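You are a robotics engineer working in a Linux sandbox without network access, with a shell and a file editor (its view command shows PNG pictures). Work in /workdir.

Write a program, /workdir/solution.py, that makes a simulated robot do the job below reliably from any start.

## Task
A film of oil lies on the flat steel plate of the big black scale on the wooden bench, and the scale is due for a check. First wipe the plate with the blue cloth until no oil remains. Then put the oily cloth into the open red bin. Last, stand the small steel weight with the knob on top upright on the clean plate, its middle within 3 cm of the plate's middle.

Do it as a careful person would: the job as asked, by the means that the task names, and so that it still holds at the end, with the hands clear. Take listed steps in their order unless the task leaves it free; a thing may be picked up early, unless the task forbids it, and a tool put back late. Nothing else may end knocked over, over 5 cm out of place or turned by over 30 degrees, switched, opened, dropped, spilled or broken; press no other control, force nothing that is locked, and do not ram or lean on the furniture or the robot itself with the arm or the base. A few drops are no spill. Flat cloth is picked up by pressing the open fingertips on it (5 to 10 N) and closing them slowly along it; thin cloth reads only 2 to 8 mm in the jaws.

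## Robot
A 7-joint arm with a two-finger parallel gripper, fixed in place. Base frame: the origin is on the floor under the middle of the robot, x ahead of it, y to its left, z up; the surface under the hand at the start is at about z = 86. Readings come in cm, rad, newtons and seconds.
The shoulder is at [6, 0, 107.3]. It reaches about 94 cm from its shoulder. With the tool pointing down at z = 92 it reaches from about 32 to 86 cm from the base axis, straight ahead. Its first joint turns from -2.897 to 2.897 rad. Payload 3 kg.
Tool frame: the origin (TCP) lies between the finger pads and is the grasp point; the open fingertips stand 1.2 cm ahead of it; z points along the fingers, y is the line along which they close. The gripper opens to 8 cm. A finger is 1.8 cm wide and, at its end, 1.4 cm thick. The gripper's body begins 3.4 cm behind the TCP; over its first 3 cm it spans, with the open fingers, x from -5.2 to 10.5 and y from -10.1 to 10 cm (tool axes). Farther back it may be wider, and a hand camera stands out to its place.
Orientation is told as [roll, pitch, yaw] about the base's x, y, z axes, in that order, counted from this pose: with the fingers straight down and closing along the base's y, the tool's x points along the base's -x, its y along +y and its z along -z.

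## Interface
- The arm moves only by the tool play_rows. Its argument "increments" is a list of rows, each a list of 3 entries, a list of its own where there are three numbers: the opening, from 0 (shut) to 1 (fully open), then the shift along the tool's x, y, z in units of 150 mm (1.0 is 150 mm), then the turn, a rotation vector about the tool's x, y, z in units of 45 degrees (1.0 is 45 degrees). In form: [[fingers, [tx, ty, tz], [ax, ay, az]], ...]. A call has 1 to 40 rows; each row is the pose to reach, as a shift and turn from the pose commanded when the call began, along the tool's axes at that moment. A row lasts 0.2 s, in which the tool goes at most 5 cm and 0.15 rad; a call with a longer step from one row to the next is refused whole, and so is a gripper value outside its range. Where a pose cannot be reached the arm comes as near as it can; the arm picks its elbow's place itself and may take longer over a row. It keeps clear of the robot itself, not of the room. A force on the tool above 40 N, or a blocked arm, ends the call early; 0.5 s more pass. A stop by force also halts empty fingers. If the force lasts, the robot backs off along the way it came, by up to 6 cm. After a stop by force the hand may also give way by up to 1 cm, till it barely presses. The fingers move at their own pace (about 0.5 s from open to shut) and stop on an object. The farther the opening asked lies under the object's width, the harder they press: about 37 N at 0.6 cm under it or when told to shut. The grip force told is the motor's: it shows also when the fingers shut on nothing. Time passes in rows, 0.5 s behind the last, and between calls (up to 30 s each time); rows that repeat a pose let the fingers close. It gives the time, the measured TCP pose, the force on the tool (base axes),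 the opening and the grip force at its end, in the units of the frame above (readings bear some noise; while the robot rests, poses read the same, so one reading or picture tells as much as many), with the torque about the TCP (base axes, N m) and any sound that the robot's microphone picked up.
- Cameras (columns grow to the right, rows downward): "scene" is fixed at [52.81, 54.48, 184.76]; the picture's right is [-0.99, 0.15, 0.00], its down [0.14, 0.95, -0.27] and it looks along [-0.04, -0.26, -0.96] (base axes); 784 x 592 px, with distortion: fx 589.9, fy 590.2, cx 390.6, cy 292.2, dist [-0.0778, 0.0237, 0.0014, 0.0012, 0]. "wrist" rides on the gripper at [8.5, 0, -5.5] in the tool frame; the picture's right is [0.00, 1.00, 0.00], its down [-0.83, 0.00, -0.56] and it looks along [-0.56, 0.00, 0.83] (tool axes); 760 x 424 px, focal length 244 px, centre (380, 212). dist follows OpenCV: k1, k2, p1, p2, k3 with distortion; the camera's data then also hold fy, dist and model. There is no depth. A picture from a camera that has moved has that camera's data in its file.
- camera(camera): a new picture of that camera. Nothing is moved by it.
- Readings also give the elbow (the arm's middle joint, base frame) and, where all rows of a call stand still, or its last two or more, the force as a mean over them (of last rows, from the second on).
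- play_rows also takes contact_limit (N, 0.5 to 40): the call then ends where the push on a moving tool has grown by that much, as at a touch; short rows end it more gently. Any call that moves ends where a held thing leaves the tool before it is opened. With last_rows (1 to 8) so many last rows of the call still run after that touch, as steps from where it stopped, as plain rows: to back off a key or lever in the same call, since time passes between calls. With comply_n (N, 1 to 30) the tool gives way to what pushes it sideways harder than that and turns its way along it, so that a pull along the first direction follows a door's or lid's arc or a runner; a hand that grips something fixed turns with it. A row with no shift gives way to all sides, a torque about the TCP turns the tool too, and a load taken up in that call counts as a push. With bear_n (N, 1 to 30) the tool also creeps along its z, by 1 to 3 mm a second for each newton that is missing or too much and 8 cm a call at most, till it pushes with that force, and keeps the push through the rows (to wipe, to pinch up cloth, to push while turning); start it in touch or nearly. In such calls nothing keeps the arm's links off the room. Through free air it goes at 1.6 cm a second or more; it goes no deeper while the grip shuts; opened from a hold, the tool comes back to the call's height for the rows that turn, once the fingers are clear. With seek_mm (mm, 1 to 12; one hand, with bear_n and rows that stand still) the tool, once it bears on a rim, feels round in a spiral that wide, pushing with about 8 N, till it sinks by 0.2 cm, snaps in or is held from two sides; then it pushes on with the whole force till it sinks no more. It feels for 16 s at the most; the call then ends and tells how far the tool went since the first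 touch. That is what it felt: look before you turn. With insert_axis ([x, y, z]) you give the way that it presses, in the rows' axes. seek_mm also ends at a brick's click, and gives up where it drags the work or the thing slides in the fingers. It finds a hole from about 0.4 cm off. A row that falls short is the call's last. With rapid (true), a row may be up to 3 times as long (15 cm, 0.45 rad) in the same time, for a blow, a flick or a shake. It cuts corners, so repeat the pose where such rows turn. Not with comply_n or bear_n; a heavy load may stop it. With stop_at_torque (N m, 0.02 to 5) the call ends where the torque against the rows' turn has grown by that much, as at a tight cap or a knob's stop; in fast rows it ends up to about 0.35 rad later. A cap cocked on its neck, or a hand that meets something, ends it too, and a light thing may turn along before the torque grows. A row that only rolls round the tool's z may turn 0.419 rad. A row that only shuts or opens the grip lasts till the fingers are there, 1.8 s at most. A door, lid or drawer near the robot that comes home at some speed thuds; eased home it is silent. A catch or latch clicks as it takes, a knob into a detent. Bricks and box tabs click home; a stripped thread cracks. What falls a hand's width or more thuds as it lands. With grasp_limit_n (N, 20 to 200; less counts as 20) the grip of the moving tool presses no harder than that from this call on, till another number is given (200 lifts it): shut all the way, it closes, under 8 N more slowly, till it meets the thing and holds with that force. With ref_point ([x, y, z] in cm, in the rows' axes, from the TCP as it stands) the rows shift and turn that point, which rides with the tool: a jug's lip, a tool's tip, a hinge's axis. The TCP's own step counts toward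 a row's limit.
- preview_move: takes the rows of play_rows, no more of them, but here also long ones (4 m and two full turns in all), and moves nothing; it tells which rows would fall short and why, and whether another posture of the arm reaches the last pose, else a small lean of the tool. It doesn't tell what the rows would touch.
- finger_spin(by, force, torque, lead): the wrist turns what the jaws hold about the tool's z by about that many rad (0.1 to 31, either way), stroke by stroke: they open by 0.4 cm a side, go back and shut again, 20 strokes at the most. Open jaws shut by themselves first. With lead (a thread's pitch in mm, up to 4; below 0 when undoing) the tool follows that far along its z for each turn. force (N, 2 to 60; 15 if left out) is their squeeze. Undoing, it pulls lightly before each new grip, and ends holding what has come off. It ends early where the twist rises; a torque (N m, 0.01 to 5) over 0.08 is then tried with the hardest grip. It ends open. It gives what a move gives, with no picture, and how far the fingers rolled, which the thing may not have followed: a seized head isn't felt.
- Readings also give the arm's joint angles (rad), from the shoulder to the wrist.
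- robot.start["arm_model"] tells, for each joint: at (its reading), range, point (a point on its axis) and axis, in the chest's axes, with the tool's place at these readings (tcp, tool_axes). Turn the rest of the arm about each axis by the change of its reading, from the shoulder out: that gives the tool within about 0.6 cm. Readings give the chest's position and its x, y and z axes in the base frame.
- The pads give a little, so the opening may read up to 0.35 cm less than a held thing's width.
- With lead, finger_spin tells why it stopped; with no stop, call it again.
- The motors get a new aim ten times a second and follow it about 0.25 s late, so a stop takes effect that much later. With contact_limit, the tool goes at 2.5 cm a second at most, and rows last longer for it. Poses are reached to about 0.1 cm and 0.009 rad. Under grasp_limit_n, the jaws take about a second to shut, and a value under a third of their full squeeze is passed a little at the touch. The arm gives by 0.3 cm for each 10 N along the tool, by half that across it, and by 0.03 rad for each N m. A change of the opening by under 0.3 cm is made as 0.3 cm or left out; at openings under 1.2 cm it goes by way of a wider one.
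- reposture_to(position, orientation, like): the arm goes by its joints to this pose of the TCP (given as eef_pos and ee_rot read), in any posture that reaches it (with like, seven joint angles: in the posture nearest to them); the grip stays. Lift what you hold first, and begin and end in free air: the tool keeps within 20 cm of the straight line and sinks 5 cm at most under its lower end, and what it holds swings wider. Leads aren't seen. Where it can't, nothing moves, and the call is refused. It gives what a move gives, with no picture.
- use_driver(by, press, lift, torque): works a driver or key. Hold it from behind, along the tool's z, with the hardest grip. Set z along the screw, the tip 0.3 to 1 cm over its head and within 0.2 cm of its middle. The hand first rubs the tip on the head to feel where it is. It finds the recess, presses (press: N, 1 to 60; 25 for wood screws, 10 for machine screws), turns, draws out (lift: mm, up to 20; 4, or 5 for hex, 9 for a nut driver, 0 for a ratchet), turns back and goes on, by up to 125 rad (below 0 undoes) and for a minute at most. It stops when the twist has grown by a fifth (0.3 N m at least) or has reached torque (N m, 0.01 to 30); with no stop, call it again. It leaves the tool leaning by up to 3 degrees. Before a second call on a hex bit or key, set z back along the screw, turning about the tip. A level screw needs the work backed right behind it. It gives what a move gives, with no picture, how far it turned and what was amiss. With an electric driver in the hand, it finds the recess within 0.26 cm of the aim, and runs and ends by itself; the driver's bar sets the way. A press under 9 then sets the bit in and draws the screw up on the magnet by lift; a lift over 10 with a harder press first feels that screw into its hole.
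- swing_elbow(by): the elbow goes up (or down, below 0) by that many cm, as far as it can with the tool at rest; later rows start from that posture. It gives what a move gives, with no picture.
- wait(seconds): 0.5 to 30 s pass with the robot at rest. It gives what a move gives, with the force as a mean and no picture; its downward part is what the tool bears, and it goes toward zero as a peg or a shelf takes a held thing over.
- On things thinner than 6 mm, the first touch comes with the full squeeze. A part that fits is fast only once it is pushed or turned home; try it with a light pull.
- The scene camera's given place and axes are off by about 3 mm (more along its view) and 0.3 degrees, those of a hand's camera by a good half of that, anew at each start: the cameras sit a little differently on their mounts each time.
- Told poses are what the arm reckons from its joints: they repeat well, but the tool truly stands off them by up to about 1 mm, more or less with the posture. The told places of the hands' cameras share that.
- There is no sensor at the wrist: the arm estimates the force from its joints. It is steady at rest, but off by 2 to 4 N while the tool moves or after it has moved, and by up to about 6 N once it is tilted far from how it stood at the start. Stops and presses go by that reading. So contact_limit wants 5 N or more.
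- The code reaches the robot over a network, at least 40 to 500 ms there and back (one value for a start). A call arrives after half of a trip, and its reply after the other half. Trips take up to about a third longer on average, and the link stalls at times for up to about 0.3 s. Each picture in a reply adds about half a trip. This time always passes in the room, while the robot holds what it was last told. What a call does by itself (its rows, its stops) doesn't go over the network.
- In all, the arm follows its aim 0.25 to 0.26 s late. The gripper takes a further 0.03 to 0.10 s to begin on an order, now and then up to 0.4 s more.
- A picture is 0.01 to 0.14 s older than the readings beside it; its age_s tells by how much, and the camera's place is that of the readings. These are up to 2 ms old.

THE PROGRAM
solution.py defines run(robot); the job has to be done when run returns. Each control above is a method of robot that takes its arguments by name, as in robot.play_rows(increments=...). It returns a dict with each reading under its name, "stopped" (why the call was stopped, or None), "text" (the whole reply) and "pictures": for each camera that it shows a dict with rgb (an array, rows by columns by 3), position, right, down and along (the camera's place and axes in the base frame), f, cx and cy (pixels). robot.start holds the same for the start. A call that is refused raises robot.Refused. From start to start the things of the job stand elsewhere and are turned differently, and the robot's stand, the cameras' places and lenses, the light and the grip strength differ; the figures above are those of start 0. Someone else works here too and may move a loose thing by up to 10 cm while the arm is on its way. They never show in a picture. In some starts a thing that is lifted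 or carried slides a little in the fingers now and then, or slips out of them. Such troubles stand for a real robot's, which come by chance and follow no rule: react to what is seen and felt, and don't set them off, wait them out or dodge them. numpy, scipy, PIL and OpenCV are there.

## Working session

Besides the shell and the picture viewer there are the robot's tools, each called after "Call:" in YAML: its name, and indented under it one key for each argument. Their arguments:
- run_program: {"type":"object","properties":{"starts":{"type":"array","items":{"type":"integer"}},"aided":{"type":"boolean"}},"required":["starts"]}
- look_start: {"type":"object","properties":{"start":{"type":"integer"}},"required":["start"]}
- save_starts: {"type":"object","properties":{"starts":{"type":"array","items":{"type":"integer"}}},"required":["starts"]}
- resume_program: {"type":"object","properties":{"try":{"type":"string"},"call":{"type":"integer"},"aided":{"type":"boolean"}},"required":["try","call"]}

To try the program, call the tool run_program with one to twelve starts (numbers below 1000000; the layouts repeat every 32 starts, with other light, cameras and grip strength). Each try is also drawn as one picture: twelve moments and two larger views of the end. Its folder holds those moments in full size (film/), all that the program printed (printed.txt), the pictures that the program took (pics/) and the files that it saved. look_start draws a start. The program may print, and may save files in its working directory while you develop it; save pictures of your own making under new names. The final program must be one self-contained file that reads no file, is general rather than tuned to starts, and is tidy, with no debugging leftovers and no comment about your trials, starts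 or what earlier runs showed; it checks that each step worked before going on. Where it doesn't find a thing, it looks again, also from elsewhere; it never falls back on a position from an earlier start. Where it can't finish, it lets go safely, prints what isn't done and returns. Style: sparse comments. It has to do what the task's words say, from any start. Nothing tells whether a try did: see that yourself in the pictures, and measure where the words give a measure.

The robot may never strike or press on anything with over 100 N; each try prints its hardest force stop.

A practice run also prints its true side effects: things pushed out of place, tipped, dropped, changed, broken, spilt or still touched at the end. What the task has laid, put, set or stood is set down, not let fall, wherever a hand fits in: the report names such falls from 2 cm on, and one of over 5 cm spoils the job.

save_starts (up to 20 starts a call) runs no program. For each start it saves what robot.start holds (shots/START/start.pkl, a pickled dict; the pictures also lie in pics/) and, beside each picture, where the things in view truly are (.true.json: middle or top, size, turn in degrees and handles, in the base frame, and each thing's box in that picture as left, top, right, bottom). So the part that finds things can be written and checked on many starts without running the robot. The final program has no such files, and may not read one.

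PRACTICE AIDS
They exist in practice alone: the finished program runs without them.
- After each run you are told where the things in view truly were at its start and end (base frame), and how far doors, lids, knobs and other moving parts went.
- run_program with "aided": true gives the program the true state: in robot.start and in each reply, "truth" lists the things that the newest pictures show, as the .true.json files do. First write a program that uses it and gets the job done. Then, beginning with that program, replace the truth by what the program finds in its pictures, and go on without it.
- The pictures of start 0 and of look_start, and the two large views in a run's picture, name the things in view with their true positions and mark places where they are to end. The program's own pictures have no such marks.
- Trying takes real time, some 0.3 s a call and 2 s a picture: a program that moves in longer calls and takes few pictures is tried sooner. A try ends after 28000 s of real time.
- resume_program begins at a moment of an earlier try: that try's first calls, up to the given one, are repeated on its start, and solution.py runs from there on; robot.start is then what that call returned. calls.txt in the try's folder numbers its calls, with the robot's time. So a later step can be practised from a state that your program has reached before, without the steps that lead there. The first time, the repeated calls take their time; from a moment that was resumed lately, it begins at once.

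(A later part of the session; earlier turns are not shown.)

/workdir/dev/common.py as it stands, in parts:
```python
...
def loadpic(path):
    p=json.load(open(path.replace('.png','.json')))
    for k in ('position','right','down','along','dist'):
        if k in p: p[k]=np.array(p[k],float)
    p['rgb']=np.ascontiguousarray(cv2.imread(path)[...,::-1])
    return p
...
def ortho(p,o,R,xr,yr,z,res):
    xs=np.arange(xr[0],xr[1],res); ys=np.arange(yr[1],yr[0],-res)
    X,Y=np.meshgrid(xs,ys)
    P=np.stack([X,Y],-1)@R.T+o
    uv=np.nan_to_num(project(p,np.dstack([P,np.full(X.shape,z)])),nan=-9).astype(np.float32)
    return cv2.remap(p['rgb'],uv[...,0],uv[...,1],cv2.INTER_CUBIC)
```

Call:
run_program:
  starts: [247,248,249,250,251,252,253,254,255]

```text
start 247: the program ran to its end; ended at 194 s after 70 calls; force stops 0; side effects: none; picture: runs/026_start247/film.png
truly, at the start (base frame, cm): microfiber cloth middle [58.2, 55.8, 86.1], its own corners [[48.4, 66.1, 86.2], [47.9, 46.6, 86.1], [67.1, 45.9, 86.1], [68.1, 65.5, 86.1]], 100% lying open; reject bin middle [36.9, 58.2, 88.7], turned -176.0 degrees; check weight middle [74.1, 50.8, 88.7], turned -41.0 degrees; postal scale pan top top [51.6, 26.0, 91.2], turned -90.0 degrees; postal scale pan middle [51.6, 26.0, 90.9], slid to 0.0 (shut -0.1, open 0.9); insert press ram middle [85.0, 7.0, 113.6], slid to -0.0 (shut -0.2, open 7.2); postal scale middle [48.1, 25.5, 87.7], turned -90.0 degrees; postal scale tare button middle [36.3, 16.8, 89.1], slid to -0.0 (shut 0.0, open 0.2); sensor housing middle [60.0, -5.0, 87.2], turned -107.0 degrees; postal scale power switch middle [36.1, 35.4, 89.2], turned to -9.0 degrees (shut -9.0, open 9.0); sensor housing middle [60.0, -12.0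, 87.2], turned -101.0 degrees; insert press sliding jig middle [82.7, 7.0, 88.2], slid to 0.0 (shut 0.0, open 10.0); insert press power switch middle [85.6, 18.5, 90.8], turned to -9.0 degrees (shut -9.0, open 9.0)
truly, at the end (base frame, cm): microfiber cloth middle [36.2, 57.2, 88.6], its own corners [[35.8, 59.4, 86.4], [29.5, 61.4, 86.5], [36.9, 59.9, 86.4], [41.4, 55.3, 86.7]], 20% lying open; reject bin middle [36.9, 58.2, 88.7], turned -176.0 degrees; check weight middle [51.5, 26.2, 93.9], turned -41.0 degrees; postal scale pan top top [51.6, 26.0, 91.2], turned -90.0 degrees; postal scale pan middle [51.6, 26.0, 90.9], slid to 0.01 (shut -0.1, open 0.9); postal scale middle [48.1, 25.5, 87.7], turned -90.0 degrees; postal scale power switch middle [36.1, 35.4, 89.2], turned to -9.0 degrees (shut -9.0, open 9.0); postal scale tare button middle [36.3, 16.8, 89.1], slid to -0.0 (shut 0.0, open 0.2); insert press power switch middle [85.6, 18.5, 90.8], turned to -9.0 degrees (shut -9.0, open 9.0); insert press ram middle [85.0, 7.0, 113.6], slid to -0.0 (shut -0.2, open 7.2); sensor housing middle [60.0, -5.0, 87.2], turned -107.0 degrees; washer middle [91.0, 31.0, 93.9], turned -90.0 degrees; disc magnet middle [92.0, 39.0, 107.6], turned -90.0 degrees; insert press sliding jig middle [82.7, 7.0, 88.2], slid to 0.0 (shut 0.0, open 10.0); disc magnet middle [92.0, 41.5, 107.6], turned -90.0 degrees; star knob middle [91.5, 41.5, 101.8], turned -6.0 degrees
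truly, parts that move: postal scale pan slides from -1 (shut) to 9 (open) mm: 0 at the start, 0 to 0.5 on the way, 0.1 at the end; insert press ram slides from -2 (shut) to 72 (open) mm: -0 at the start, -0 to -0 on the way, -0 at the end; postal scale tare button slides from 0 (shut) to 2 (open) mm: -0 at the start, -0 to -0 on the way, -0 at the end; postal scale power switch turns from -9 (shut) to 9 (open) degrees: -9 at the start, -9 to -9 on the way, -9 at the end; insert press sliding jig slides from 0 (shut) to 100 (open) mm: 0 at the start, 0 to 0 on the way, 0 at the end; insert press power switch turns from -9 (shut) to 9 (open) degrees: -9 at the start, -9 to -9 on the way, -9 at the end; color fan deck purple leaf turns from -80 (shut) to 80 (open) degrees: 42 at the start, 42 to 42 on the way, 42 at the end; color fan deck pink leaf turns from -80 (shut) to 80 (open) degrees: 30 at the start, 30 to 30 on the way, 30 at the end
The plate is wiped, the cloth is in the bin and the weight stands on the plate.

start 248: the program ran to its end; ended at 173 s after 70 calls; force stops 0; side effects: none; picture: runs/026_start248/film.png
truly, at the start (base frame, cm): microfiber cloth middle [58.2, 50.8, 86.1], its own corners [[48.4, 61.1, 86.2], [47.9, 41.6, 86.1], [67.1, 40.9, 86.1], [68.1, 60.5, 86.1]], 100% lying open; reject bin middle [38.7, 53.9, 88.7], turned 99.0 degrees; check weight middle [75.9, 23.1, 88.7], turned 157.0 degrees; postal scale pan top top [51.6, 21.0, 91.2], turned -90.0 degrees; postal scale pan middle [51.6, 21.0, 90.9], slid to 0.0 (shut -0.1, open 0.9); postal scale tare button middle [36.3, 11.8, 89.1], slid to -0.0 (shut 0.0, open 0.2); postal scale middle [48.1, 20.5, 87.7], turned -90.0 degrees; postal scale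 power switch middle [36.1, 30.4, 89.2], turned to -9.0 degrees (shut -9.0, open 9.0); sensor housing middle [60.0, -10.0, 87.2], turned -107.0 degrees; insert press ram middle [85.0, 2.0, 113.6], slid to -0.0 (shut -0.2, open 7.2)
truly, at the end (base frame, cm): microfiber cloth middle [38.0, 53.9, 88.0], its own corners [[37.4, 54.6, 86.4], [36.9, 47.2, 86.6], [36.9, 51.5, 86.4], [34.7, 58.3, 86.8]], 27% lying open; reject bin middle [38.7, 53.9, 88.7], turned 99.0 degrees; check weight middle [51.5, 21.2, 93.9], turned 171.0 degrees; postal scale pan top top [51.6, 21.0, 91.2], turned -90.0 degrees; postal scale pan middle [51.6, 21.0, 90.9], slid to 0.01 (shut -0.1, open 0.9); postal scale middle [48.1, 20.5, 87.7], turned -90.0 degrees; postal scale power switch middle [36.1, 30.4, 89.2], turned to -9.0 degrees (shut -9.0, open 9.0); insert press power switch middle [85.6, 13.5, 90.8], turned to -9.0 degrees (shut -9.0, open 9.0); insert press ram middle [85.0, 2.0, 113.6], slid to -0.0 (shut -0.2, open 7.2); sensor housing middle [60.0, -10.0, 87.2], turned -107.0 degrees; insert press sliding jig middle [82.7, 2.0, 88.2], slid to 0.0 (shut 0.0, open 10.0); hardware cabinet springs drawer middle [95.2, 26.0, 108.8], slid to 0.0 (shut 0.0, open 12.5); hardware cabinet clips drawer middle [95.2, 26.0, 102.0], slid to 0.0 (shut 0.0, open 12.5); nut middle [91.0, 36.5, 94.1], turned -90.0 degrees; washer middle [94.5, 26.0, 93.9], turned -90.0 degrees; hardware cabinet washers drawer middle [95.2, 26.0, 95.2], slid to 0.0 (shut 0.0, open 12.5)
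truly, parts that move: postal scale pan slides from -1 (shut) to 9 (open) mm: 0 at the start, 0 to 0.5 on the way, 0.1 at the end; postal scale tare button slides from 0 (shut) to 2 (open) mm: -0 at the start, -0 to -0 on the way, -0 at the end; postal scale power switch turns from -9 (shut) to 9 (open) degrees: -9 at the start, -9 to -9 on the way, -9 at the end; insert press ram slides from -2 (shut) to 72 (open) mm: -0 at the start, -0 to -0 on the way, -0 at the end; insert press power switch turns from -9 (shut) to 9 (open) degrees: -9 at the start, -9 to -9 on the way, -9 at the end; insert press sliding jig slides from 0 (shut) to 100 (open) mm: 0 at the start, 0 to 0 on the way, 0 at the end; color fan deck purple leaf turns from -80 (shut) to 80 (open) degrees: 42 at the start, 42 to 42 on the way, 42 at the end; color fan deck pink leaf turns from -80 (shut) to 80 (open) degrees: 30 at the start, 30 to 30 on the way, 30 at the end
The plate is wiped, the cloth is in the bin and the weight stands on the plate.

start 249: the program ran to its end; ended at 191 s after 73 calls; force stops 0; side effects: none; picture: runs/026_start249/film.png
truly, at the start (base frame, cm): microfiber cloth middle [45.8, -48.2, 86.1], its own corners [[56.1, -38.4, 86.2], [36.6, -37.9, 86.1], [35.9, -57.1, 86.1], [55.5, -58.1, 86.1]], 100% lying open; reject bin middle [39.4, -26.8, 88.7], turned 111.0 degrees; check weight middle [36.2, -66.8, 88.7], turned 47.0 degrees; postal scale pan top top [16.0, -41.6, 91.2], turned 180.0 degrees; postal scale power switch middle [25.4, -26.1, 89.2], turned to -9.0 degrees (shut -9.0, open 9.0); magnifier lamp head middle [55.4, -9.0, 120.7], turned to 0.1 degrees (shut -45.0, open 45.0); postal scale pan middle [16.0, -41.6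, 90.9], slid to 0.0 (shut -0.1, open 0.9); postal scale middle [15.5, -38.1, 87.7], turned 180.0 degrees; postal scale tare button middle [6.8, -26.3, 89.1], slid to -0.0 (shut 0.0, open 0.2); color fan deck purple leaf middle [62.3, -40.2, 89.1], turned to 42.0 degrees (shut -80.0, open 80.0); color fan deck pink leaf middle [63.2, -39.3, 88.8], turned to 30.0 degrees (shut -80.0, open 80.0); color fan deck red leaf middle [64.2, -38.6, 88.4], turned to 18.0 degrees (shut -80.0, open 80.0); color fan deck orange leaf middle [65.4, -38.1, 88.1], turned to 6.0 degrees (shut -80.0, open 80.0); color fan deck yellow leaf middle [66.6, -37.9, 87.7], turned to -6.0 degrees (shut -80.0, open 80.0)
truly, at the end (base frame, cm): microfiber cloth middle [39.5, -27.1, 87.9], its own corners [[39.5, -31.4, 86.4], [36.9, -19.6, 86.4], [39.7, -20.3, 86.5], [42.7, -32.7, 86.4]], 23% lying open; reject bin middle [39.4, -26.8, 88.7], turned 111.0 degrees; check weight middle [16.0, -41.7, 93.9], turned 17.0 degrees; postal scale pan top top [16.0, -41.6, 91.2], turned 180.0 degrees; postal scale pan middle [16.0, -41.6, 90.9], slid to 0.01 (shut -0.1, open 0.9); postal scale middle [15.5, -38.1, 87.7], turned 180.0 degrees; postal scale power switch middle [25.4, -26.1, 89.2], turned to -9.0 degrees (shut -9.0, open 9.0); insert press power switch middle [8.5, -75.6, 90.8], turned to -9.0 degrees (shut -9.0, open 9.0); sensor housing middle [-15.0, -50.0, 87.2], turned 163.0 degrees; washer middle [21.0, -81.0, 93.9], turned 180.0 degrees; insert press sliding jig middle [-3.0, -72.7, 88.2], slid to 0.0 (shut 0.0, open 10.0); star knob middle [31.5, -81.5, 101.8], turned -96.0 degrees; hardware cabinet springs drawer middle [21.0, -85.2, 108.8], slid to 0.0 (shut 0.0, open 12.5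); hardware cabinet clips drawer middle [21.0, -85.2, 102.0], slid to 0.0 (shut 0.0, open 12.5); nut middle [31.5, -81.0, 94.1], turned 180.0 degrees; hardware cabinet washers drawer middle [21.0, -85.2, 95.2], slid to 0.0 (shut 0.0, open 12.5)
truly, parts that move: postal scale power switch turns from -9 (shut) to 9 (open) degrees: -9 at the start, -9 to -9 on the way, -9 at the end; magnifier lamp head turns from -45 (shut) to 45 (open) degrees: 0.1 at the start, 0.1 to 0.1 on the way, 0.1 at the end; postal scale pan slides from -1 (shut) to 9 (open) mm: 0 at the start, 0 to 0.5 on the way, 0.1 at the end; postal scale tare button slides from 0 (shut) to 2 (open) mm: -0 at the start, -0 to -0 on the way, -0 at the end; color fan deck purple leaf turns from -80 (shut) to 80 (open) degrees: 42 at the start, 42 to 42 on the way, 42 at the end; color fan deck pink leaf turns from -80 (shut) to 80 (open) degrees: 30 at the start, 30 to 30 on the way, 30 at the end; color fan deck red leaf turns from -80 (shut) to 80 (open) degrees: 18 at the start, 18 to 18 on the way, 18 at the end; color fan deck orange leaf turns from -80 (shut) to 80 (open) degrees: 6 at the start, 6 to 6 on the way, 6 at the end
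The plate is wiped, the cloth is in the bin and the weight stands on the plate.

start 250: the program ran to its end; ended at 175 s after 74 calls; force stops 0; side effects: none; picture: runs/026_start250/film.png
truly, at the start (base frame, cm): microfiber cloth middle [66.5, -1.7, 86.1], its own corners [[66.8, 12.5, 86.2], [52.7, -0.9, 86.1], [65.8, -15.0, 86.1], [80.3, -1.8, 86.1]], 100% lying open; reject bin middle [49.9, 11.3, 88.7], turned -131.0 degrees; check weight middle [54.9, -8.0, 88.7], turned 106.0 degrees; postal scale pan top top [40.7, -18.1, 91.2], turned -135.0 degrees; magnifier lamp head middle [45.5, 32.8, 120.7], turned to 0.1 degrees (shut -45.0, open 45.0); safety goggles middle [33.2, 41.7, 89.7], turned -45.0 degrees; insulating tape middle [17.7, 38.9, 86.9], turned -135.0 degrees; postal scale power switch middle [36.4, -0.5, 89.2], turned to -9.0 degrees (shut -9.0, open 9.0)
truly, at the end (base frame, cm): microfiber cloth middle [50.2, 10.4, 88.3], its own corners [[44.2, 10.7, 86.4], [53.0, 6.4, 86.5], [53.9, 14.6, 86.4], [52.6, 11.7, 86.4]], 22% lying open; reject bin middle [49.9, 11.3, 88.7], turned -131.0 degrees; check weight middle [40.6, -18.3, 93.9], turned 85.0 degrees; postal scale pan top top [40.7, -18.1, 91.2], turned -135.0 degrees; postal scale pan middle [40.7, -18.1, 90.9], slid to 0.01 (shut -0.1, open 0.9); postal scale middle [37.9, -15.9, 87.7], turned -135.0 degrees; postal scale power switch middle [36.4, -0.5, 89.2], turned to -9.0 degrees (shut -9.0, open 9.0); insert press power switch middle [59.4, -47.4, 90.8], turned to -9.0 degrees (shut -9.0, open 9.0); sensor housing middle [24.8, -46.0, 87.2], turned -152.0 degrees; insert press sliding jig middle [49.3, -53.5, 88.2], slid to 0.0 (shut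 0.0, open 10.0); hardware cabinet clips drawer middle [75.1, -45.4, 102.0], slid to 0.0 (shut 0.0, open 12.5); nut middle [79.6, -35.0, 94.1], turned -135.0 degrees; washer middle [74.6, -44.9, 93.9], turned -135.0 degrees; hardware cabinet washers drawer middle [75.1, -45.4, 95.2], slid to 0.0 (shut 0.0, open 12.5); sensor housing middle [19.8, -50.9, 87.2], turned -146.0 degrees
truly, parts that move: magnifier lamp head turns from -45 (shut) to 45 (open) degrees: 0.1 at the start, 0.1 to 0.1 on the way, 0.1 at the end; postal scale power switch turns from -9 (shut) to 9 (open) degrees: -9 at the start, -9 to -9 on the way, -9 at the end; postal scale pan slides from -1 (shut) to 9 (open) mm: 0 at the start, 0 to 0.6 on the way, 0.1 at the end; postal scale tare button slides from 0 (shut) to 2 (open) mm: -0 at the start, -0 to -0 on the way, -0 at the end; insert press power switch turns from -9 (shut) to 9 (open) degrees: -9 at the start, -9 to -9 on the way, -9 at the end; insert press sliding jig slides from 0 (shut) to 100 (open) mm: 0 at the start, 0 to 0 on the way, 0 at the end; insert press ram slides from -2 (shut) to 72 (open) mm: -0 at the start, -0 to -0 on the way, -0 at the end; hardware cabinet knobs drawer slides from 0 (shut) to 125 (open) mm: 0 at the start, 0 to 0 on the way, 0 at the end
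The plate is wiped, the cloth is in the bin and the weight stands on the plate.

start 251: the program ran to its end; ended at 204 s after 79 calls; force stops 0; side effects: none; picture: runs/026_start251/film.png
truly, at the start (base frame, cm): microfiber cloth middle [53.2, 50.8, 86.1], its own corners [[43.4, 61.1, 86.2], [42.9, 41.6, 86.1], [62.1, 40.9, 86.1], [63.1, 60.5, 86.1]], 100% lying open; reject bin middle [29.7, 57.1, 88.7], turned -86.0 degrees; check weight middle [67.4, 53.9, 88.7], turned 111.0 degrees; postal scale pan top top [46.6, 21.0, 91.2], turned -90.0 degrees; magnifier lamp head middle [14.0, 60.4, 120.7], turned to 0.1 degrees (shut -45.0, open 45.0); safety goggles middle [-1.0, 58.0, 89.7], turned 0.0 degrees; postal scale power switch middle [31.1, 30.4, 89.2], turned to -9.0 degrees (shut -9.0, open 9.0); postal scale tare button middle [31.3, 11.8, 89.1], slid to -0.0 (shut 0.0, open 0.2); magnifier lamp arm middle [14.0, 83.9, 118.7], turned to 0.0 degrees (shut -50.0, open 50.0)
truly, at the end (base frame, cm): microfiber cloth middle [29.5, 56.9, 88.3], its own corners [[29.5, 55.8, 86.4], [26.7, 53.1, 86.4], [26.6, 60.9, 86.5], [31.7, 63.0, 86.5]], 21% lying open; reject bin middle [29.7, 57.1, 88.7], turned -86.0 degrees; check weight middle [46.5, 21.1, 93.9], turned -167.0 degrees; postal scale pan top top [46.6, 21.0, 91.2], turned -90.0 degrees; postal scale pan middle [46.6, 21.0, 90.9], slid to 0.01 (shut -0.1, open 0.9); postal scale middle [43.1, 20.5, 87.7], turned -90.0 degrees; postal scale power switch middle [31.1, 30.4, 89.2], turned to -9.0 degrees (shut -9.0, open 9.0); postal scale tare button middle [31.3, 11.8, 89.1], slid to -0.0 (shut 0.0, open 0.2); insert press power switch middle [80.6, 13.5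, 90.8], turned to -9.0 degrees (shut -9.0, open 9.0); insert press ram middle [80.0, 2.0, 113.6], slid to -0.0 (shut -0.2, open 7.2); sensor housing middle [55.0, -10.0, 87.2], turned -107.0 degrees; insert press sliding jig middle [77.7, 2.0, 88.2], slid to 0.0 (shut 0.0, open 10.0); star knob middle [86.5, 36.5, 101.8], turned -6.0 degrees; hardware cabinet springs drawer middle [90.2, 26.0, 108.8], slid to 0.0 (shut 0.0, open 12.5); hardware cabinet clips drawer middle [90.2, 26.0, 102.0], slid to 0.0 (shut 0.0, open 12.5); nut middle [86.0, 36.5, 94.1], turned -90.0 degrees
truly, parts that move: magnifier lamp head turns from -45 (shut) to 45 (open) degrees: 0.1 at the start, 0.1 to 0.1 on the way, 0.1 at the end; postal scale power switch turns from -9 (shut) to 9 (open) degrees: -9 at the start, -9 to -9 on the way, -9 at the end; postal scale tare button slides from 0 (shut) to 2 (open) mm: -0 at the start, -0 to -0 on the way, -0 at the end; magnifier lamp arm turns from -50 (shut) to 50 (open) degrees: 0 at the start, 0 to 0 on the way, 0 at the end; postal scale pan slides from -1 (shut) to 9 (open) mm: 0 at the start, 0 to 0.6 on the way, 0.1 at the end; insert press ram slides from -2 (shut) to 72 (open) mm: -0 at the start, -0 to -0 on the way, -0 at the end; insert press power switch turns from -9 (shut) to 9 (open) degrees: -9 at the start, -9 to -9 on the way, -9 at the end; color fan deck purple leaf turns from -80 (shut) to 80 (open) degrees: 42 at the start, 42 to 42 on the way, 42 at the end
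Trying again: the weight is not where it was seen
The plate is wiped, the cloth is in the bin and the weight stands on the plate.

start 252: the program ran to its end; ended at 191 s after 70 calls; force stops 0; side effects: none; picture: runs/026_start252/film.png
truly, at the start (base frame, cm): microfiber cloth middle [53.2, 45.8, 86.1], its own corners [[43.4, 56.1, 86.2], [42.9, 36.6, 86.1], [62.1, 35.9, 86.1], [63.1, 55.5, 86.1]], 100% lying open; reject bin middle [34.5, 48.2, 88.7], turned 89.0 degrees; check weight middle [67.5, 45.3, 88.7], turned -48.0 degrees; postal scale pan top top [46.6, 16.0, 91.2], turned -90.0 degrees; insert press ram middle [80.0, -3.0, 113.6], slid to -0.0 (shut -0.2, open 7.2); insert press lever middle [80.9, -8.8, 124.7], turned to -0.0 degrees (shut 0.0, open 75.0); postal scale pan middle [46.6, 16.0, 90.9], slid to 0.0 (shut -0.1, open 0.9); sensor housing middle [55.0, -15.0, 87.2], turned -107.0 degrees; postal scale middle [43.1, 15.5, 87.7], turned -90.0 degrees; postal scale tare button middle [31.3, 6.8, 89.1], slid to -0.0 (shut 0.0, open 0.2); sensor housing middle [55.0, -22.0, 87.2], turned -101.0 degrees; insert press sliding jig middle [77.7, -3.0, 88.2], slid to 0.0 (shut 0.0, open 10.0); insert press power switch middle [80.6, 8.5, 90.8], turned to -9.0 degrees (shut -9.0, open 9.0); arbor press ram middle [80.0, -32.0, 110.7], slid to 0.0 (shut -0.2, open 7.2)
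truly, at the end (base frame, cm): microfiber cloth middle [34.6, 48.6, 88.4], its own corners [[33.5, 50.8, 86.4], [35.1, 40.9, 87.7], [32.8, 46.9, 86.6], [31.4, 51.2, 86.8]], 24% lying open; reject bin middle [34.5, 48.2, 88.7], turned 89.0 degrees; check weight middle [46.5, 16.1, 93.9], turned -43.0 degrees; postal scale pan top top [46.6, 16.0, 91.2], turned -90.0 degrees; postal scale pan middle [46.6, 16.0, 90.9], slid to 0.01 (shut -0.1, open 0.9); postal scale middle [43.1, 15.5, 87.7], turned -90.0 degrees; postal scale power switch middle [31.1, 25.4, 89.2], turned to -9.0 degrees (shut -9.0, open 9.0); postal scale tare button middle [31.3, 6.8, 89.1], slid to -0.0 (shut 0.0, open 0.2); insert press power switch middle [80.6, 8.5, 90.8], turned to -9.0 degrees (shut -9.0, open 9.0); insert press ram middle [80.0, -3.0, 113.6], slid to -0.0 (shut -0.2, open 7.2); sensor housing middle [55.0, -15.0, 87.2], turned -107.0 degrees; washer middle [86.0, 21.0, 93.9], turned -90.0 degrees; insert press sliding jig middle [77.7, -3.0, 88.2], slid to 0.0 (shut 0.0, open 10.0); star knob middle [86.5, 31.5, 101.8], turned -6.0 degrees; hardware cabinet springs drawer middle [90.2, 21.0, 108.8], slid to 0.0 (shut 0.0, open 12.5); disc magnet middle [87.0, 34.0, 107.6], turned -90.0 degrees
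truly, parts that move: insert press ram slides from -2 (shut) to 72 (open) mm: -0 at the start, -0 to -0 on the way, -0 at the end; insert press lever turns from 0 (shut) to 75 (open) degrees: -0 at the start, -0 to -0 on the way, -0 at the end; postal scale pan slides from -1 (shut) to 9 (open) mm: 0 at the start, 0 to 0.6 on the way, 0.1 at the end; postal scale tare button slides from 0 (shut) to 2 (open) mm: -0 at the start, -0 to -0 on the way, -0 at the end; insert press sliding jig slides from 0 (shut) to 100 (open) mm: 0 at the start, 0 to 0 on the way, 0 at the end; insert press power switch turns from -9 (shut) to 9 (open) degrees: -9 at the start, -9 to -9 on the way, -9 at the end; arbor press ram slides from -2 (shut) to 72 (open) mm: 0 at the start, 0 to 0 on the way, 0 at the end; postal scale power switch turns from -9 (shut) to 9 (open) degrees: -9 at the start, -9 to -9 on the way, -9 at the end
The plate is wiped, the cloth is in the bin and the weight stands on the plate.

start 253: the program ran to its end; ended at 184 s after 70 calls; force stops 0; side effects: none; picture: runs/026_start253/film.png
truly, at the start (base frame, cm): microfiber cloth middle [53.2, 55.8, 86.1], its own corners [[43.4, 66.1, 86.2], [42.9, 46.6, 86.1], [62.1, 45.9, 86.1], [63.1, 65.5, 86.1]], 100% lying open; reject bin middle [34.0, 57.9, 88.7], turned -107.0 degrees; check weight middle [74.8, 33.4, 88.7], turned -163.0 degrees; postal scale pan top top [46.6, 26.0, 91.2], turned -90.0 degrees; postal scale pan middle [46.6, 26.0, 90.9], slid to 0.0 (shut -0.1, open 0.9); insert press ram middle [80.0, 7.0, 113.6], slid to -0.0 (shut -0.2, open 7.2); insert press lever middle [80.9, 1.2, 124.7], turned to -0.0 degrees (shut 0.0, open 75.0); postal scale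 tare button middle [31.3, 16.8, 89.1], slid to -0.0 (shut 0.0, open 0.2); postal scale middle [43.1, 25.5, 87.7], turned -90.0 degrees; sensor housing middle [55.0, -5.0, 87.2], turned -107.0 degrees; postal scale power switch middle [31.1, 35.4, 89.2], turned to -9.0 degrees (shut -9.0, open 9.0)
truly, at the end (base frame, cm): microfiber cloth middle [34.3, 57.6, 88.0], its own corners [[35.6, 56.6, 86.4], [33.2, 54.5, 86.7], [34.6, 60.2, 86.6], [39.0, 61.4, 86.4]], 23% lying open; reject bin middle [34.0, 57.9, 88.7], turned -107.0 degrees; check weight middle [46.5, 26.6, 93.9], turned -73.0 degrees; postal scale pan top top [46.6, 26.0, 91.2], turned -90.0 degrees; postal scale pan middle [46.6, 26.0, 90.9], slid to 0.01 (shut -0.1, open 0.9); postal scale middle [43.1, 25.5, 87.7], turned -90.0 degrees; postal scale power switch middle [31.1, 35.4, 89.2], turned to -9.0 degrees (shut -9.0, open 9.0); insert press power switch middle [80.6, 18.5, 90.8], turned to -9.0 degrees (shut -9.0, open 9.0); insert press ram middle [80.0, 7.0, 113.6], slid to -0.0 (shut -0.2, open 7.2); sensor housing middle [55.0, -5.0, 87.2], turned -107.0 degrees; insert press sliding jig middle [77.7, 7.0, 88.2], slid to 0.0 (shut 0.0, open 10.0); star knob middle [86.5, 41.5, 101.8], turned -6.0 degrees; hardware cabinet springs drawer middle [90.2, 31.0, 108.8], slid to 0.0 (shut 0.0, open 12.5); hardware cabinet clips drawer middle [90.2, 31.0, 102.0], slid to 0.0 (shut 0.0, open 12.5); nut middle [86.0, 41.5, 94.1], turned -90.0 degrees; washer middle [89.5, 31.0, 93.9], turned -90.0 degrees
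truly, parts that move: postal scale pan slides from -1 (shut) to 9 (open) mm: 0 at the start, 0 to 0.6 on the way, 0.1 at the end; insert press ram slides from -2 (shut) to 72 (open) mm: -0 at the start, -0 to -0 on the way, -0 at the end; insert press lever turns from 0 (shut) to 75 (open) degrees: -0 at the start, -0 to -0 on the way, -0 at the end; postal scale tare button slides from 0 (shut) to 2 (open) mm: -0 at the start, -0 to -0 on the way, -0 at the end; postal scale power switch turns from -9 (shut) to 9 (open) degrees: -9 at the start, -9 to -9 on the way, -9 at the end; insert press power switch turns from -9 (shut) to 9 (open) degrees: -9 at the start, -9 to -9 on the way, -9 at the end; insert press sliding jig slides from 0 (shut) to 100 (open) mm: 0 at the start, 0 to 0 on the way, 0 at the end; color fan deck purple leaf turns from -80 (shut) to 80 (open) degrees: 42 at the start, 42 to 42 on the way, 42 at the end
The plate is wiped, the cloth is in the bin and the weight stands on the plate.

start 254: the program ran to its end; ended at 189 s after 70 calls; force stops 0; side effects: none; picture: runs/026_start254/film.png
truly, at the start (base frame, cm): microfiber cloth middle [53.2, 50.8, 86.1], its own corners [[43.4, 61.1, 86.2], [42.9, 41.6, 86.1], [62.1, 40.9, 86.1], [63.1, 60.5, 86.1]], 100% lying open; reject bin middle [32.7, 53.2, 88.7], turned 108.0 degrees; check weight middle [79.3, 23.1, 88.7], turned 100.0 degrees; postal scale pan top top [46.6, 21.0, 91.2], turned -90.0 degrees; postal scale tare button middle [31.3, 11.8, 89.1], slid to -0.0 (shut 0.0, open 0.2); postal scale pan middle [46.6, 21.0, 90.9], slid to 0.0 (shut -0.1, open 0.9); postal scale middle [43.1, 20.5, 87.7], turned -90.0 degrees; sensor housing middle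 [55.0, -10.0, 87.2], turned -107.0 degrees; sensor housing middle [55.0, -17.0, 87.2], turned -101.0 degrees; postal scale power switch middle [31.1, 30.4, 89.2], turned to -9.0 degrees (shut -9.0, open 9.0); insert press ram middle [80.0, 2.0, 113.6], slid to -0.0 (shut -0.2, open 7.2); insert press lever middle [80.9, -3.8, 124.7], turned to -0.0 degrees (shut 0.0, open 75.0); idler wheel middle [55.0, -27.0, 86.8], turned -90.0 degrees
truly, at the end (base frame, cm): microfiber cloth middle [33.0, 53.6, 88.0], its own corners [[33.3, 51.9, 86.4], [30.1, 47.2, 86.4], [29.6, 55.1, 86.4], [32.9, 56.1, 86.4]], 21% lying open; reject bin middle [32.7, 53.2, 88.7], turned 108.0 degrees; check weight middle [46.4, 21.3, 93.9], turned -140.0 degrees; postal scale pan top top [46.6, 21.0, 91.2], turned -90.0 degrees; postal scale pan middle [46.6, 21.0, 90.9], slid to 0.01 (shut -0.1, open 0.9); postal scale middle [43.1, 20.5, 87.7], turned -90.0 degrees; postal scale power switch middle [31.1, 30.4, 89.2], turned to -9.0 degrees (shut -9.0, open 9.0); postal scale tare button middle [31.3, 11.8, 89.1], slid to -0.0 (shut 0.0, open 0.2); insert press power switch middle [80.6, 13.5, 90.8], turned to -9.0 degrees (shut -9.0, open 9.0); insert press ram middle [80.0, 2.0, 113.6], slid to -0.0 (shut -0.2, open 7.2); sensor housing middle [55.0, -10.0, 87.2], turned -107.0 degrees; insert press sliding jig middle [77.7, 2.0, 88.2], slid to 0.0 (shut 0.0, open 10.0); star knob middle [86.5, 36.5, 101.8], turned -6.0 degrees; hardware cabinet springs drawer middle [90.2, 26.0, 108.8], slid to 0.0 (shut 0.0, open 12.5); hardware cabinet clips drawer middle [90.2, 26.0, 102.0], slid to 0.0 (shut 0.0, open 12.5); nut middle [86.0, 36.5, 94.1], turned -90.0 degrees
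truly, parts that move: postal scale tare button slides from 0 (shut) to 2 (open) mm: -0 at the start, -0 to -0 on the way, -0 at the end; postal scale pan slides from -1 (shut) to 9 (open) mm: 0 at the start, 0 to 0.6 on the way, 0.1 at the end; postal scale power switch turns from -9 (shut) to 9 (open) degrees: -9 at the start, -9 to -9 on the way, -9 at the end; insert press ram slides from -2 (shut) to 72 (open) mm: -0 at the start, -0 to -0 on the way, -0 at the end; insert press lever turns from 0 (shut) to 75 (open) degrees: -0 at the start, -0 to -0 on the way, -0 at the end; insert press power switch turns from -9 (shut) to 9 (open) degrees: -9 at the start, -9 to -9 on the way, -9 at the end; color fan deck purple leaf turns from -80 (shut) to 80 (open) degrees: 42 at the start, 42 to 42 on the way, 42 at the end; color fan deck pink leaf turns from -80 (shut) to 80 (open) degrees: 30 at the start, 30 to 30 on the way, 30 at the end
The plate is wiped, the cloth is in the bin and the weight stands on the plate.

start 255: the program ran to its end; ended at 181 s after 70 calls; force stops 0; side effects: none; picture: runs/026_start255/film.png
truly, at the start (base frame, cm): microfiber cloth middle [58.2, 50.8, 86.1], its own corners [[48.4, 61.1, 86.2], [47.9, 41.6, 86.1], [67.1, 40.9, 86.1], [68.1, 60.5, 86.1]], 100% lying open; reject bin middle [37.7, 50.7, 88.7], turned 134.0 degrees; check weight middle [79.7, 41.6, 88.7], turned -165.0 degrees; postal scale pan top top [51.6, 21.0, 91.2], turned -90.0 degrees; magnifier lamp head middle [19.0, 60.4, 120.7], turned to 0.1 degrees (shut -45.0, open 45.0); postal scale power switch middle [36.1, 30.4, 89.2], turned to -9.0 degrees (shut -9.0, open 9.0); safety goggles middle [4.0, 58.0, 89.7],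 turned 0.0 degrees; magnifier lamp arm middle [19.0, 83.9, 118.7], turned to 0.0 degrees (shut -50.0, open 50.0); postal scale tare button middle [36.3, 11.8, 89.1], slid to -0.0 (shut 0.0, open 0.2); postal scale pan middle [51.6, 21.0, 90.9], slid to 0.0 (shut -0.1, open 0.9); postal scale middle [48.1, 20.5, 87.7], turned -90.0 degrees
truly, at the end (base frame, cm): microfiber cloth middle [37.9, 51.2, 88.3], its own corners [[35.7, 50.9, 86.4], [42.1, 46.1, 86.5], [38.1, 51.3, 86.4], [33.5, 54.2, 87.1]], 22% lying open; reject bin middle [37.7, 50.7, 88.7], turned 134.0 degrees; check weight middle [51.4, 21.2, 93.9], turned -93.0 degrees; postal scale pan top top [51.6, 21.0, 91.2], turned -90.0 degrees; postal scale pan middle [51.6, 21.0, 90.9], slid to 0.01 (shut -0.1, open 0.9); postal scale middle [48.1, 20.5, 87.7], turned -90.0 degrees; postal scale power switch middle [36.1, 30.4, 89.2], turned to -9.0 degrees (shut -9.0, open 9.0); insert press power switch middle [85.6, 13.5, 90.8], turned to -9.0 degrees (shut -9.0, open 9.0); insert press ram middle [85.0, 2.0, 113.6], slid to -0.0 (shut -0.2, open 7.2); sensor housing middle [60.0, -10.0, 87.2], turned -107.0 degrees; insert press sliding jig middle [82.7, 2.0, 88.2], slid to 0.0 (shut 0.0, open 10.0); disc magnet middle [92.0, 34.0, 107.6], turned -90.0 degrees; disc magnet middle [92.0, 36.5, 107.6], turned -90.0 degrees; star knob middle [91.5, 36.5, 101.8], turned -6.0 degrees; hardware cabinet springs drawer middle [95.2, 26.0, 108.8], slid to 0.0 (shut 0.0, open 12.5); disc magnet middle [92.0, 39.0, 107.6], turned -90.0 degrees
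truly, parts that move: magnifier lamp head turns from -45 (shut) to 45 (open) degrees: 0.1 at the start, 0.1 to 0.1 on the way, 0.1 at the end; postal scale power switch turns from -9 (shut) to 9 (open) degrees: -9 at the start, -9 to -9 on the way, -9 at the end; magnifier lamp arm turns from -50 (shut) to 50 (open) degrees: 0 at the start, 0 to 0 on the way, 0 at the end; postal scale tare button slides from 0 (shut) to 2 (open) mm: -0 at the start, -0 to -0 on the way, -0 at the end; postal scale pan slides from -1 (shut) to 9 (open) mm: 0 at the start, 0 to 0.6 on the way, 0.1 at the end; insert press ram slides from -2 (shut) to 72 (open) mm: -0 at the start, -0 to -0 on the way, -0 at the end; insert press power switch turns from -9 (shut) to 9 (open) degrees: -9 at the start, -9 to -9 on the way, -9 at the end; color fan deck purple leaf turns from -80 (shut) to 80 (open) degrees: 42 at the start, 42 to 42 on the way, 42 at the end
The plate is wiped, the cloth is in the bin and the weight stands on the plate.
```

```bash
cd /workdir; cmp <(cat src/[1-7]*.py) solution.py && echo same; ls runs/026_start247 runs/026_start247/pics runs/026_start247/film; cat dev/o2.py; cat dev/ms.py
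```

```text
same
runs/026_start247:
calls.txt
film
film.png
pics
printed.txt
solution.py

runs/026_start247/film:
00_0s.png
01_18s.png
02_36s.png
03_48s.png
04_60s.png
05_84s.png
06_96s.png
07_120s.png
08_137s.png
09_154s.png
10_180s.png
11_194s.png

runs/026_start247/pics:
000_scene.json
000_scene.png
000_wrist.json
000_wrist.png
002_wrist.json
002_wrist.png
006_wrist.json
006_wrist.png
010_wrist.json
010_wrist.png
019_wrist.json
019_wrist.png
022_wrist.json
022_wrist.png
058_wrist.json
058_wrist.png
060_wrist.json
060_wrist.png
063_wrist.json
063_wrist.png
073_wrist.json
073_wrist.png
074_scene.json
074_scene.png
077_wrist.json
077_wrist.png
081_wrist.json
081_wrist.png
094_wrist.json
094_wrist.png
from common import *
import sys
run=glob.glob(f'/workdir/runs/{sys.argv[1]}*')[0]
o=np.array([float(sys.argv[2]),float(sys.argv[3])])
ims=[]
for n in sys.argv[4:]:
    p=loadpic(glob.glob(f'{run}/pics/{n}*.png')[0])
    im=ortho(p,o,np.eye(2),(-12,12),(-12,12),91.2,0.06)
    f=im.astype(np.float32)
    hp=np.clip(128+6*(cv2.GaussianBlur(f,(0,0),1)-cv2.GaussianBlur(f,(0,0),20)),0,255).astype(np.uint8)
    im=np.vstack([im,hp])[...,::-1].copy(); cv2.putText(im,n,(5,18),0,.6,(0,255,255),1)
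    ims.append(im)
cv2.imwrite('/workdir/out/a.png',np.hstack(ims))
import sys,cv2,numpy as np,glob
run=sys.argv[1]; ncol=int(sys.argv[2]); w=int(sys.argv[3])
ims=[]
for n in sys.argv[4:]:
    f=glob.glob(f'/workdir/runs/{run}*/pics/{n}*.png') or glob.glob(f'/workdir/runs/{run}*/{n}*')
    im=cv2.imread(f[0]); im=cv2.resize(im,(w,int(im.shape[0]*w/im.shape[1])),interpolation=cv2.INTER_AREA if w<im.shape[1] else cv2.INTER_CUBIC)
    cv2.putText(im,n,(5,18),0,.6,(0,255,255),1); ims.append(im)
rows=[]
for k in range(0,len(ims),ncol):
    r=ims[k:k+ncol]; h=max(i.shape[0] for i in r)
    r=[np.pad(i,((0,h-i.shape[0]),(0,0),(0,0))) for i in r]
    r=np.hstack(r); rows.append(np.pad(r,((0,0),(0,ncol*w-r.shape[1]),(0,0))))
cv2.imwrite('/workdir/out/a.png',np.vstack(rows))
```

View /workdir/runs/026_start251/film.png

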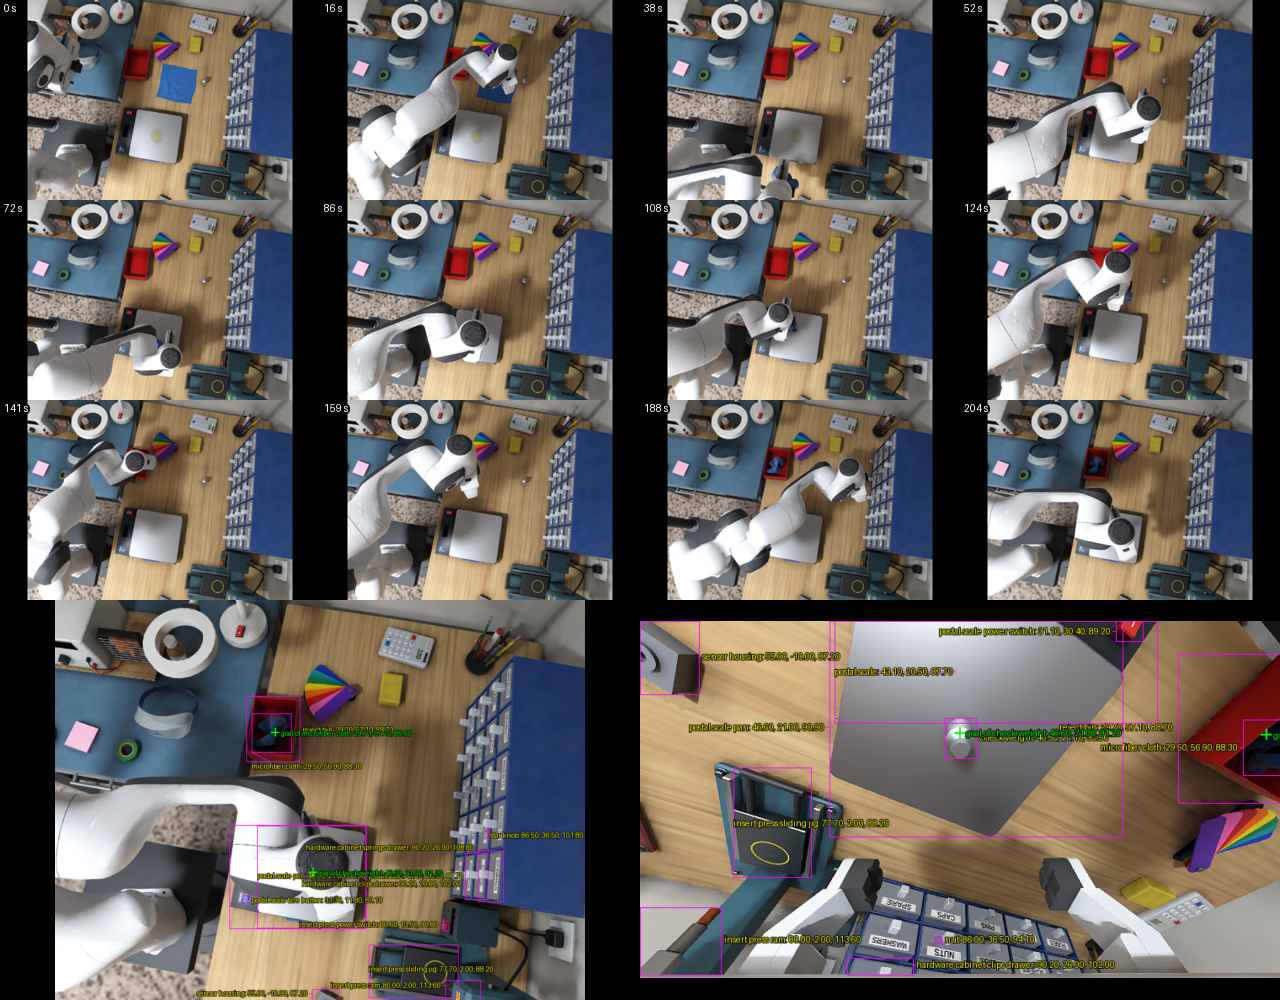

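```bash
cd /workdir/dev; cat > o3.py <<'E'
from common import *
import sys
# usage: o3.py RUN start:px:py ...   -> first / scene after wipe / last wrist picture of the plate, with yellowness
cols=[]
for a in sys.argv[2:]:
    s,px,py=a.split(':'); run=f'/workdir/runs/{sys.argv[1]}_start{s}'
    w=sorted(glob.glob(run+'/pics/*wrist.png')); o=np.array([float(px),float(py)])
    col=[]
    for f in (w[1],w[-1]):
        im=ortho(loadpic(f),o,np.eye(2),(-14,14),(-14,14),91.2,0.14)
        l=np.log(cv2.GaussianBlur(im.astype(np.float32),(0,0),0.8)+4); y=(l[...,0]+l[...,1])/2-l[...,2]
        y=np.clip(128+1500*(y-np.median(y[50:150,50:150])),0,255).astype(np.uint8)
        col+=[im[...,::-1],np.dstack([y]*3)]
    im=np.vstack(col).copy(); cv2.putText(im,s,(5,18),0,.6,(0,255,255),1); cols.append(im)
cv2.imwrite('/workdir/out/a.png',np.hstack(cols))
E
python o3.py 026 247:51.6:26 248:51.6:21 249:16:-41.6 250:40.7:-18.1 251:46.6:21 252:46.6:16 253:46.6:26 254:46.6:21 255:51.6:21
```

```text
(no output)
```

View /workdir/out/a.png

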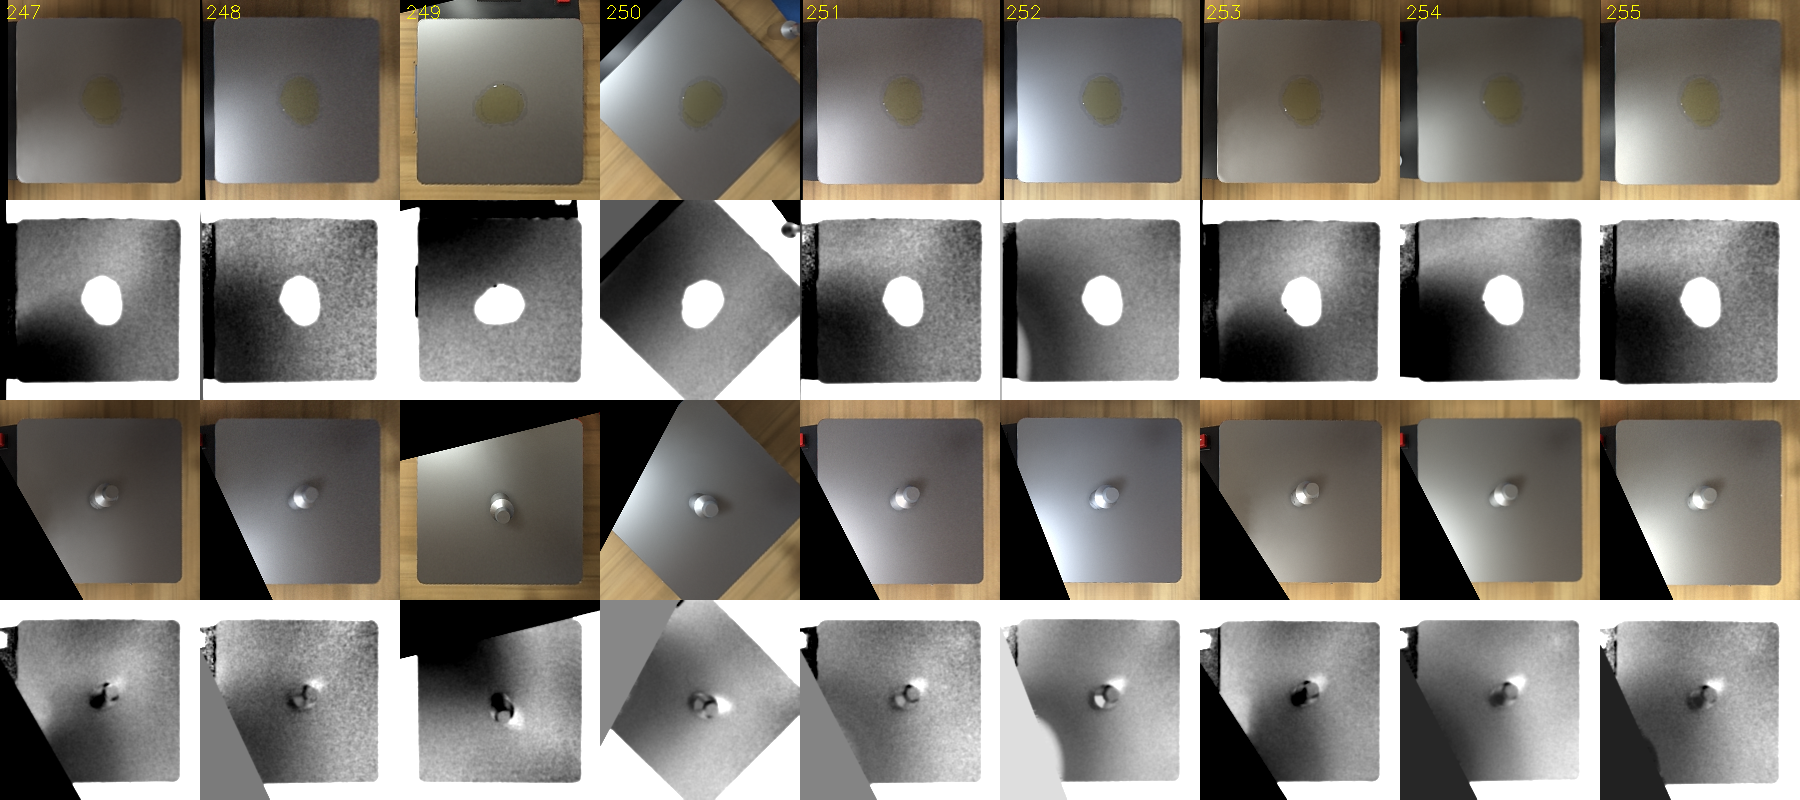

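```bash
cd /workdir/dev; cat > o4.py <<'E'
from common import *
import sys
cols=[]
for a in sys.argv[2:]:
    s,px,py=a.split(':'); run=f'/workdir/runs/{sys.argv[1]}_start{s}'
    allp=sorted(glob.glob(run+'/pics/*.png')); o=np.array([float(px),float(py)])
    num=[int(f.split('/')[-1][:3]) for f in allp]
    k=int(np.argmax(np.diff(num)))+1     # first picture after the wipe
    col=[]
    for f in allp[k:k+2]:
        im=ortho(loadpic(f),o,np.eye(2),(-14,14),(-14,14),91.2,0.14)
        l=np.log(cv2.GaussianBlur(im.astype(np.float32),(0,0),0.8)+4); y=(l[...,0]+l[...,1])/2-l[...,2]
        y=np.clip(128+1500*(y-np.median(y[50:150,50:150])),0,255).astype(np.uint8)
        col+=[im[...,::-1],np.dstack([y]*3)]
    im=np.vstack(col).copy(); cv2.putText(im,s,(5,18),0,.6,(0,255,255),1); cols.append(im)
cv2.imwrite('/workdir/out/a.png',np.hstack(cols))
E
python o4.py 026 247:51.6:26 248:51.6:21 249:16:-41.6 250:40.7:-18.1 251:46.6:21 252:46.6:16 253:46.6:26 254:46.6:21 255:51.6:21
```

```text
(no output)
```

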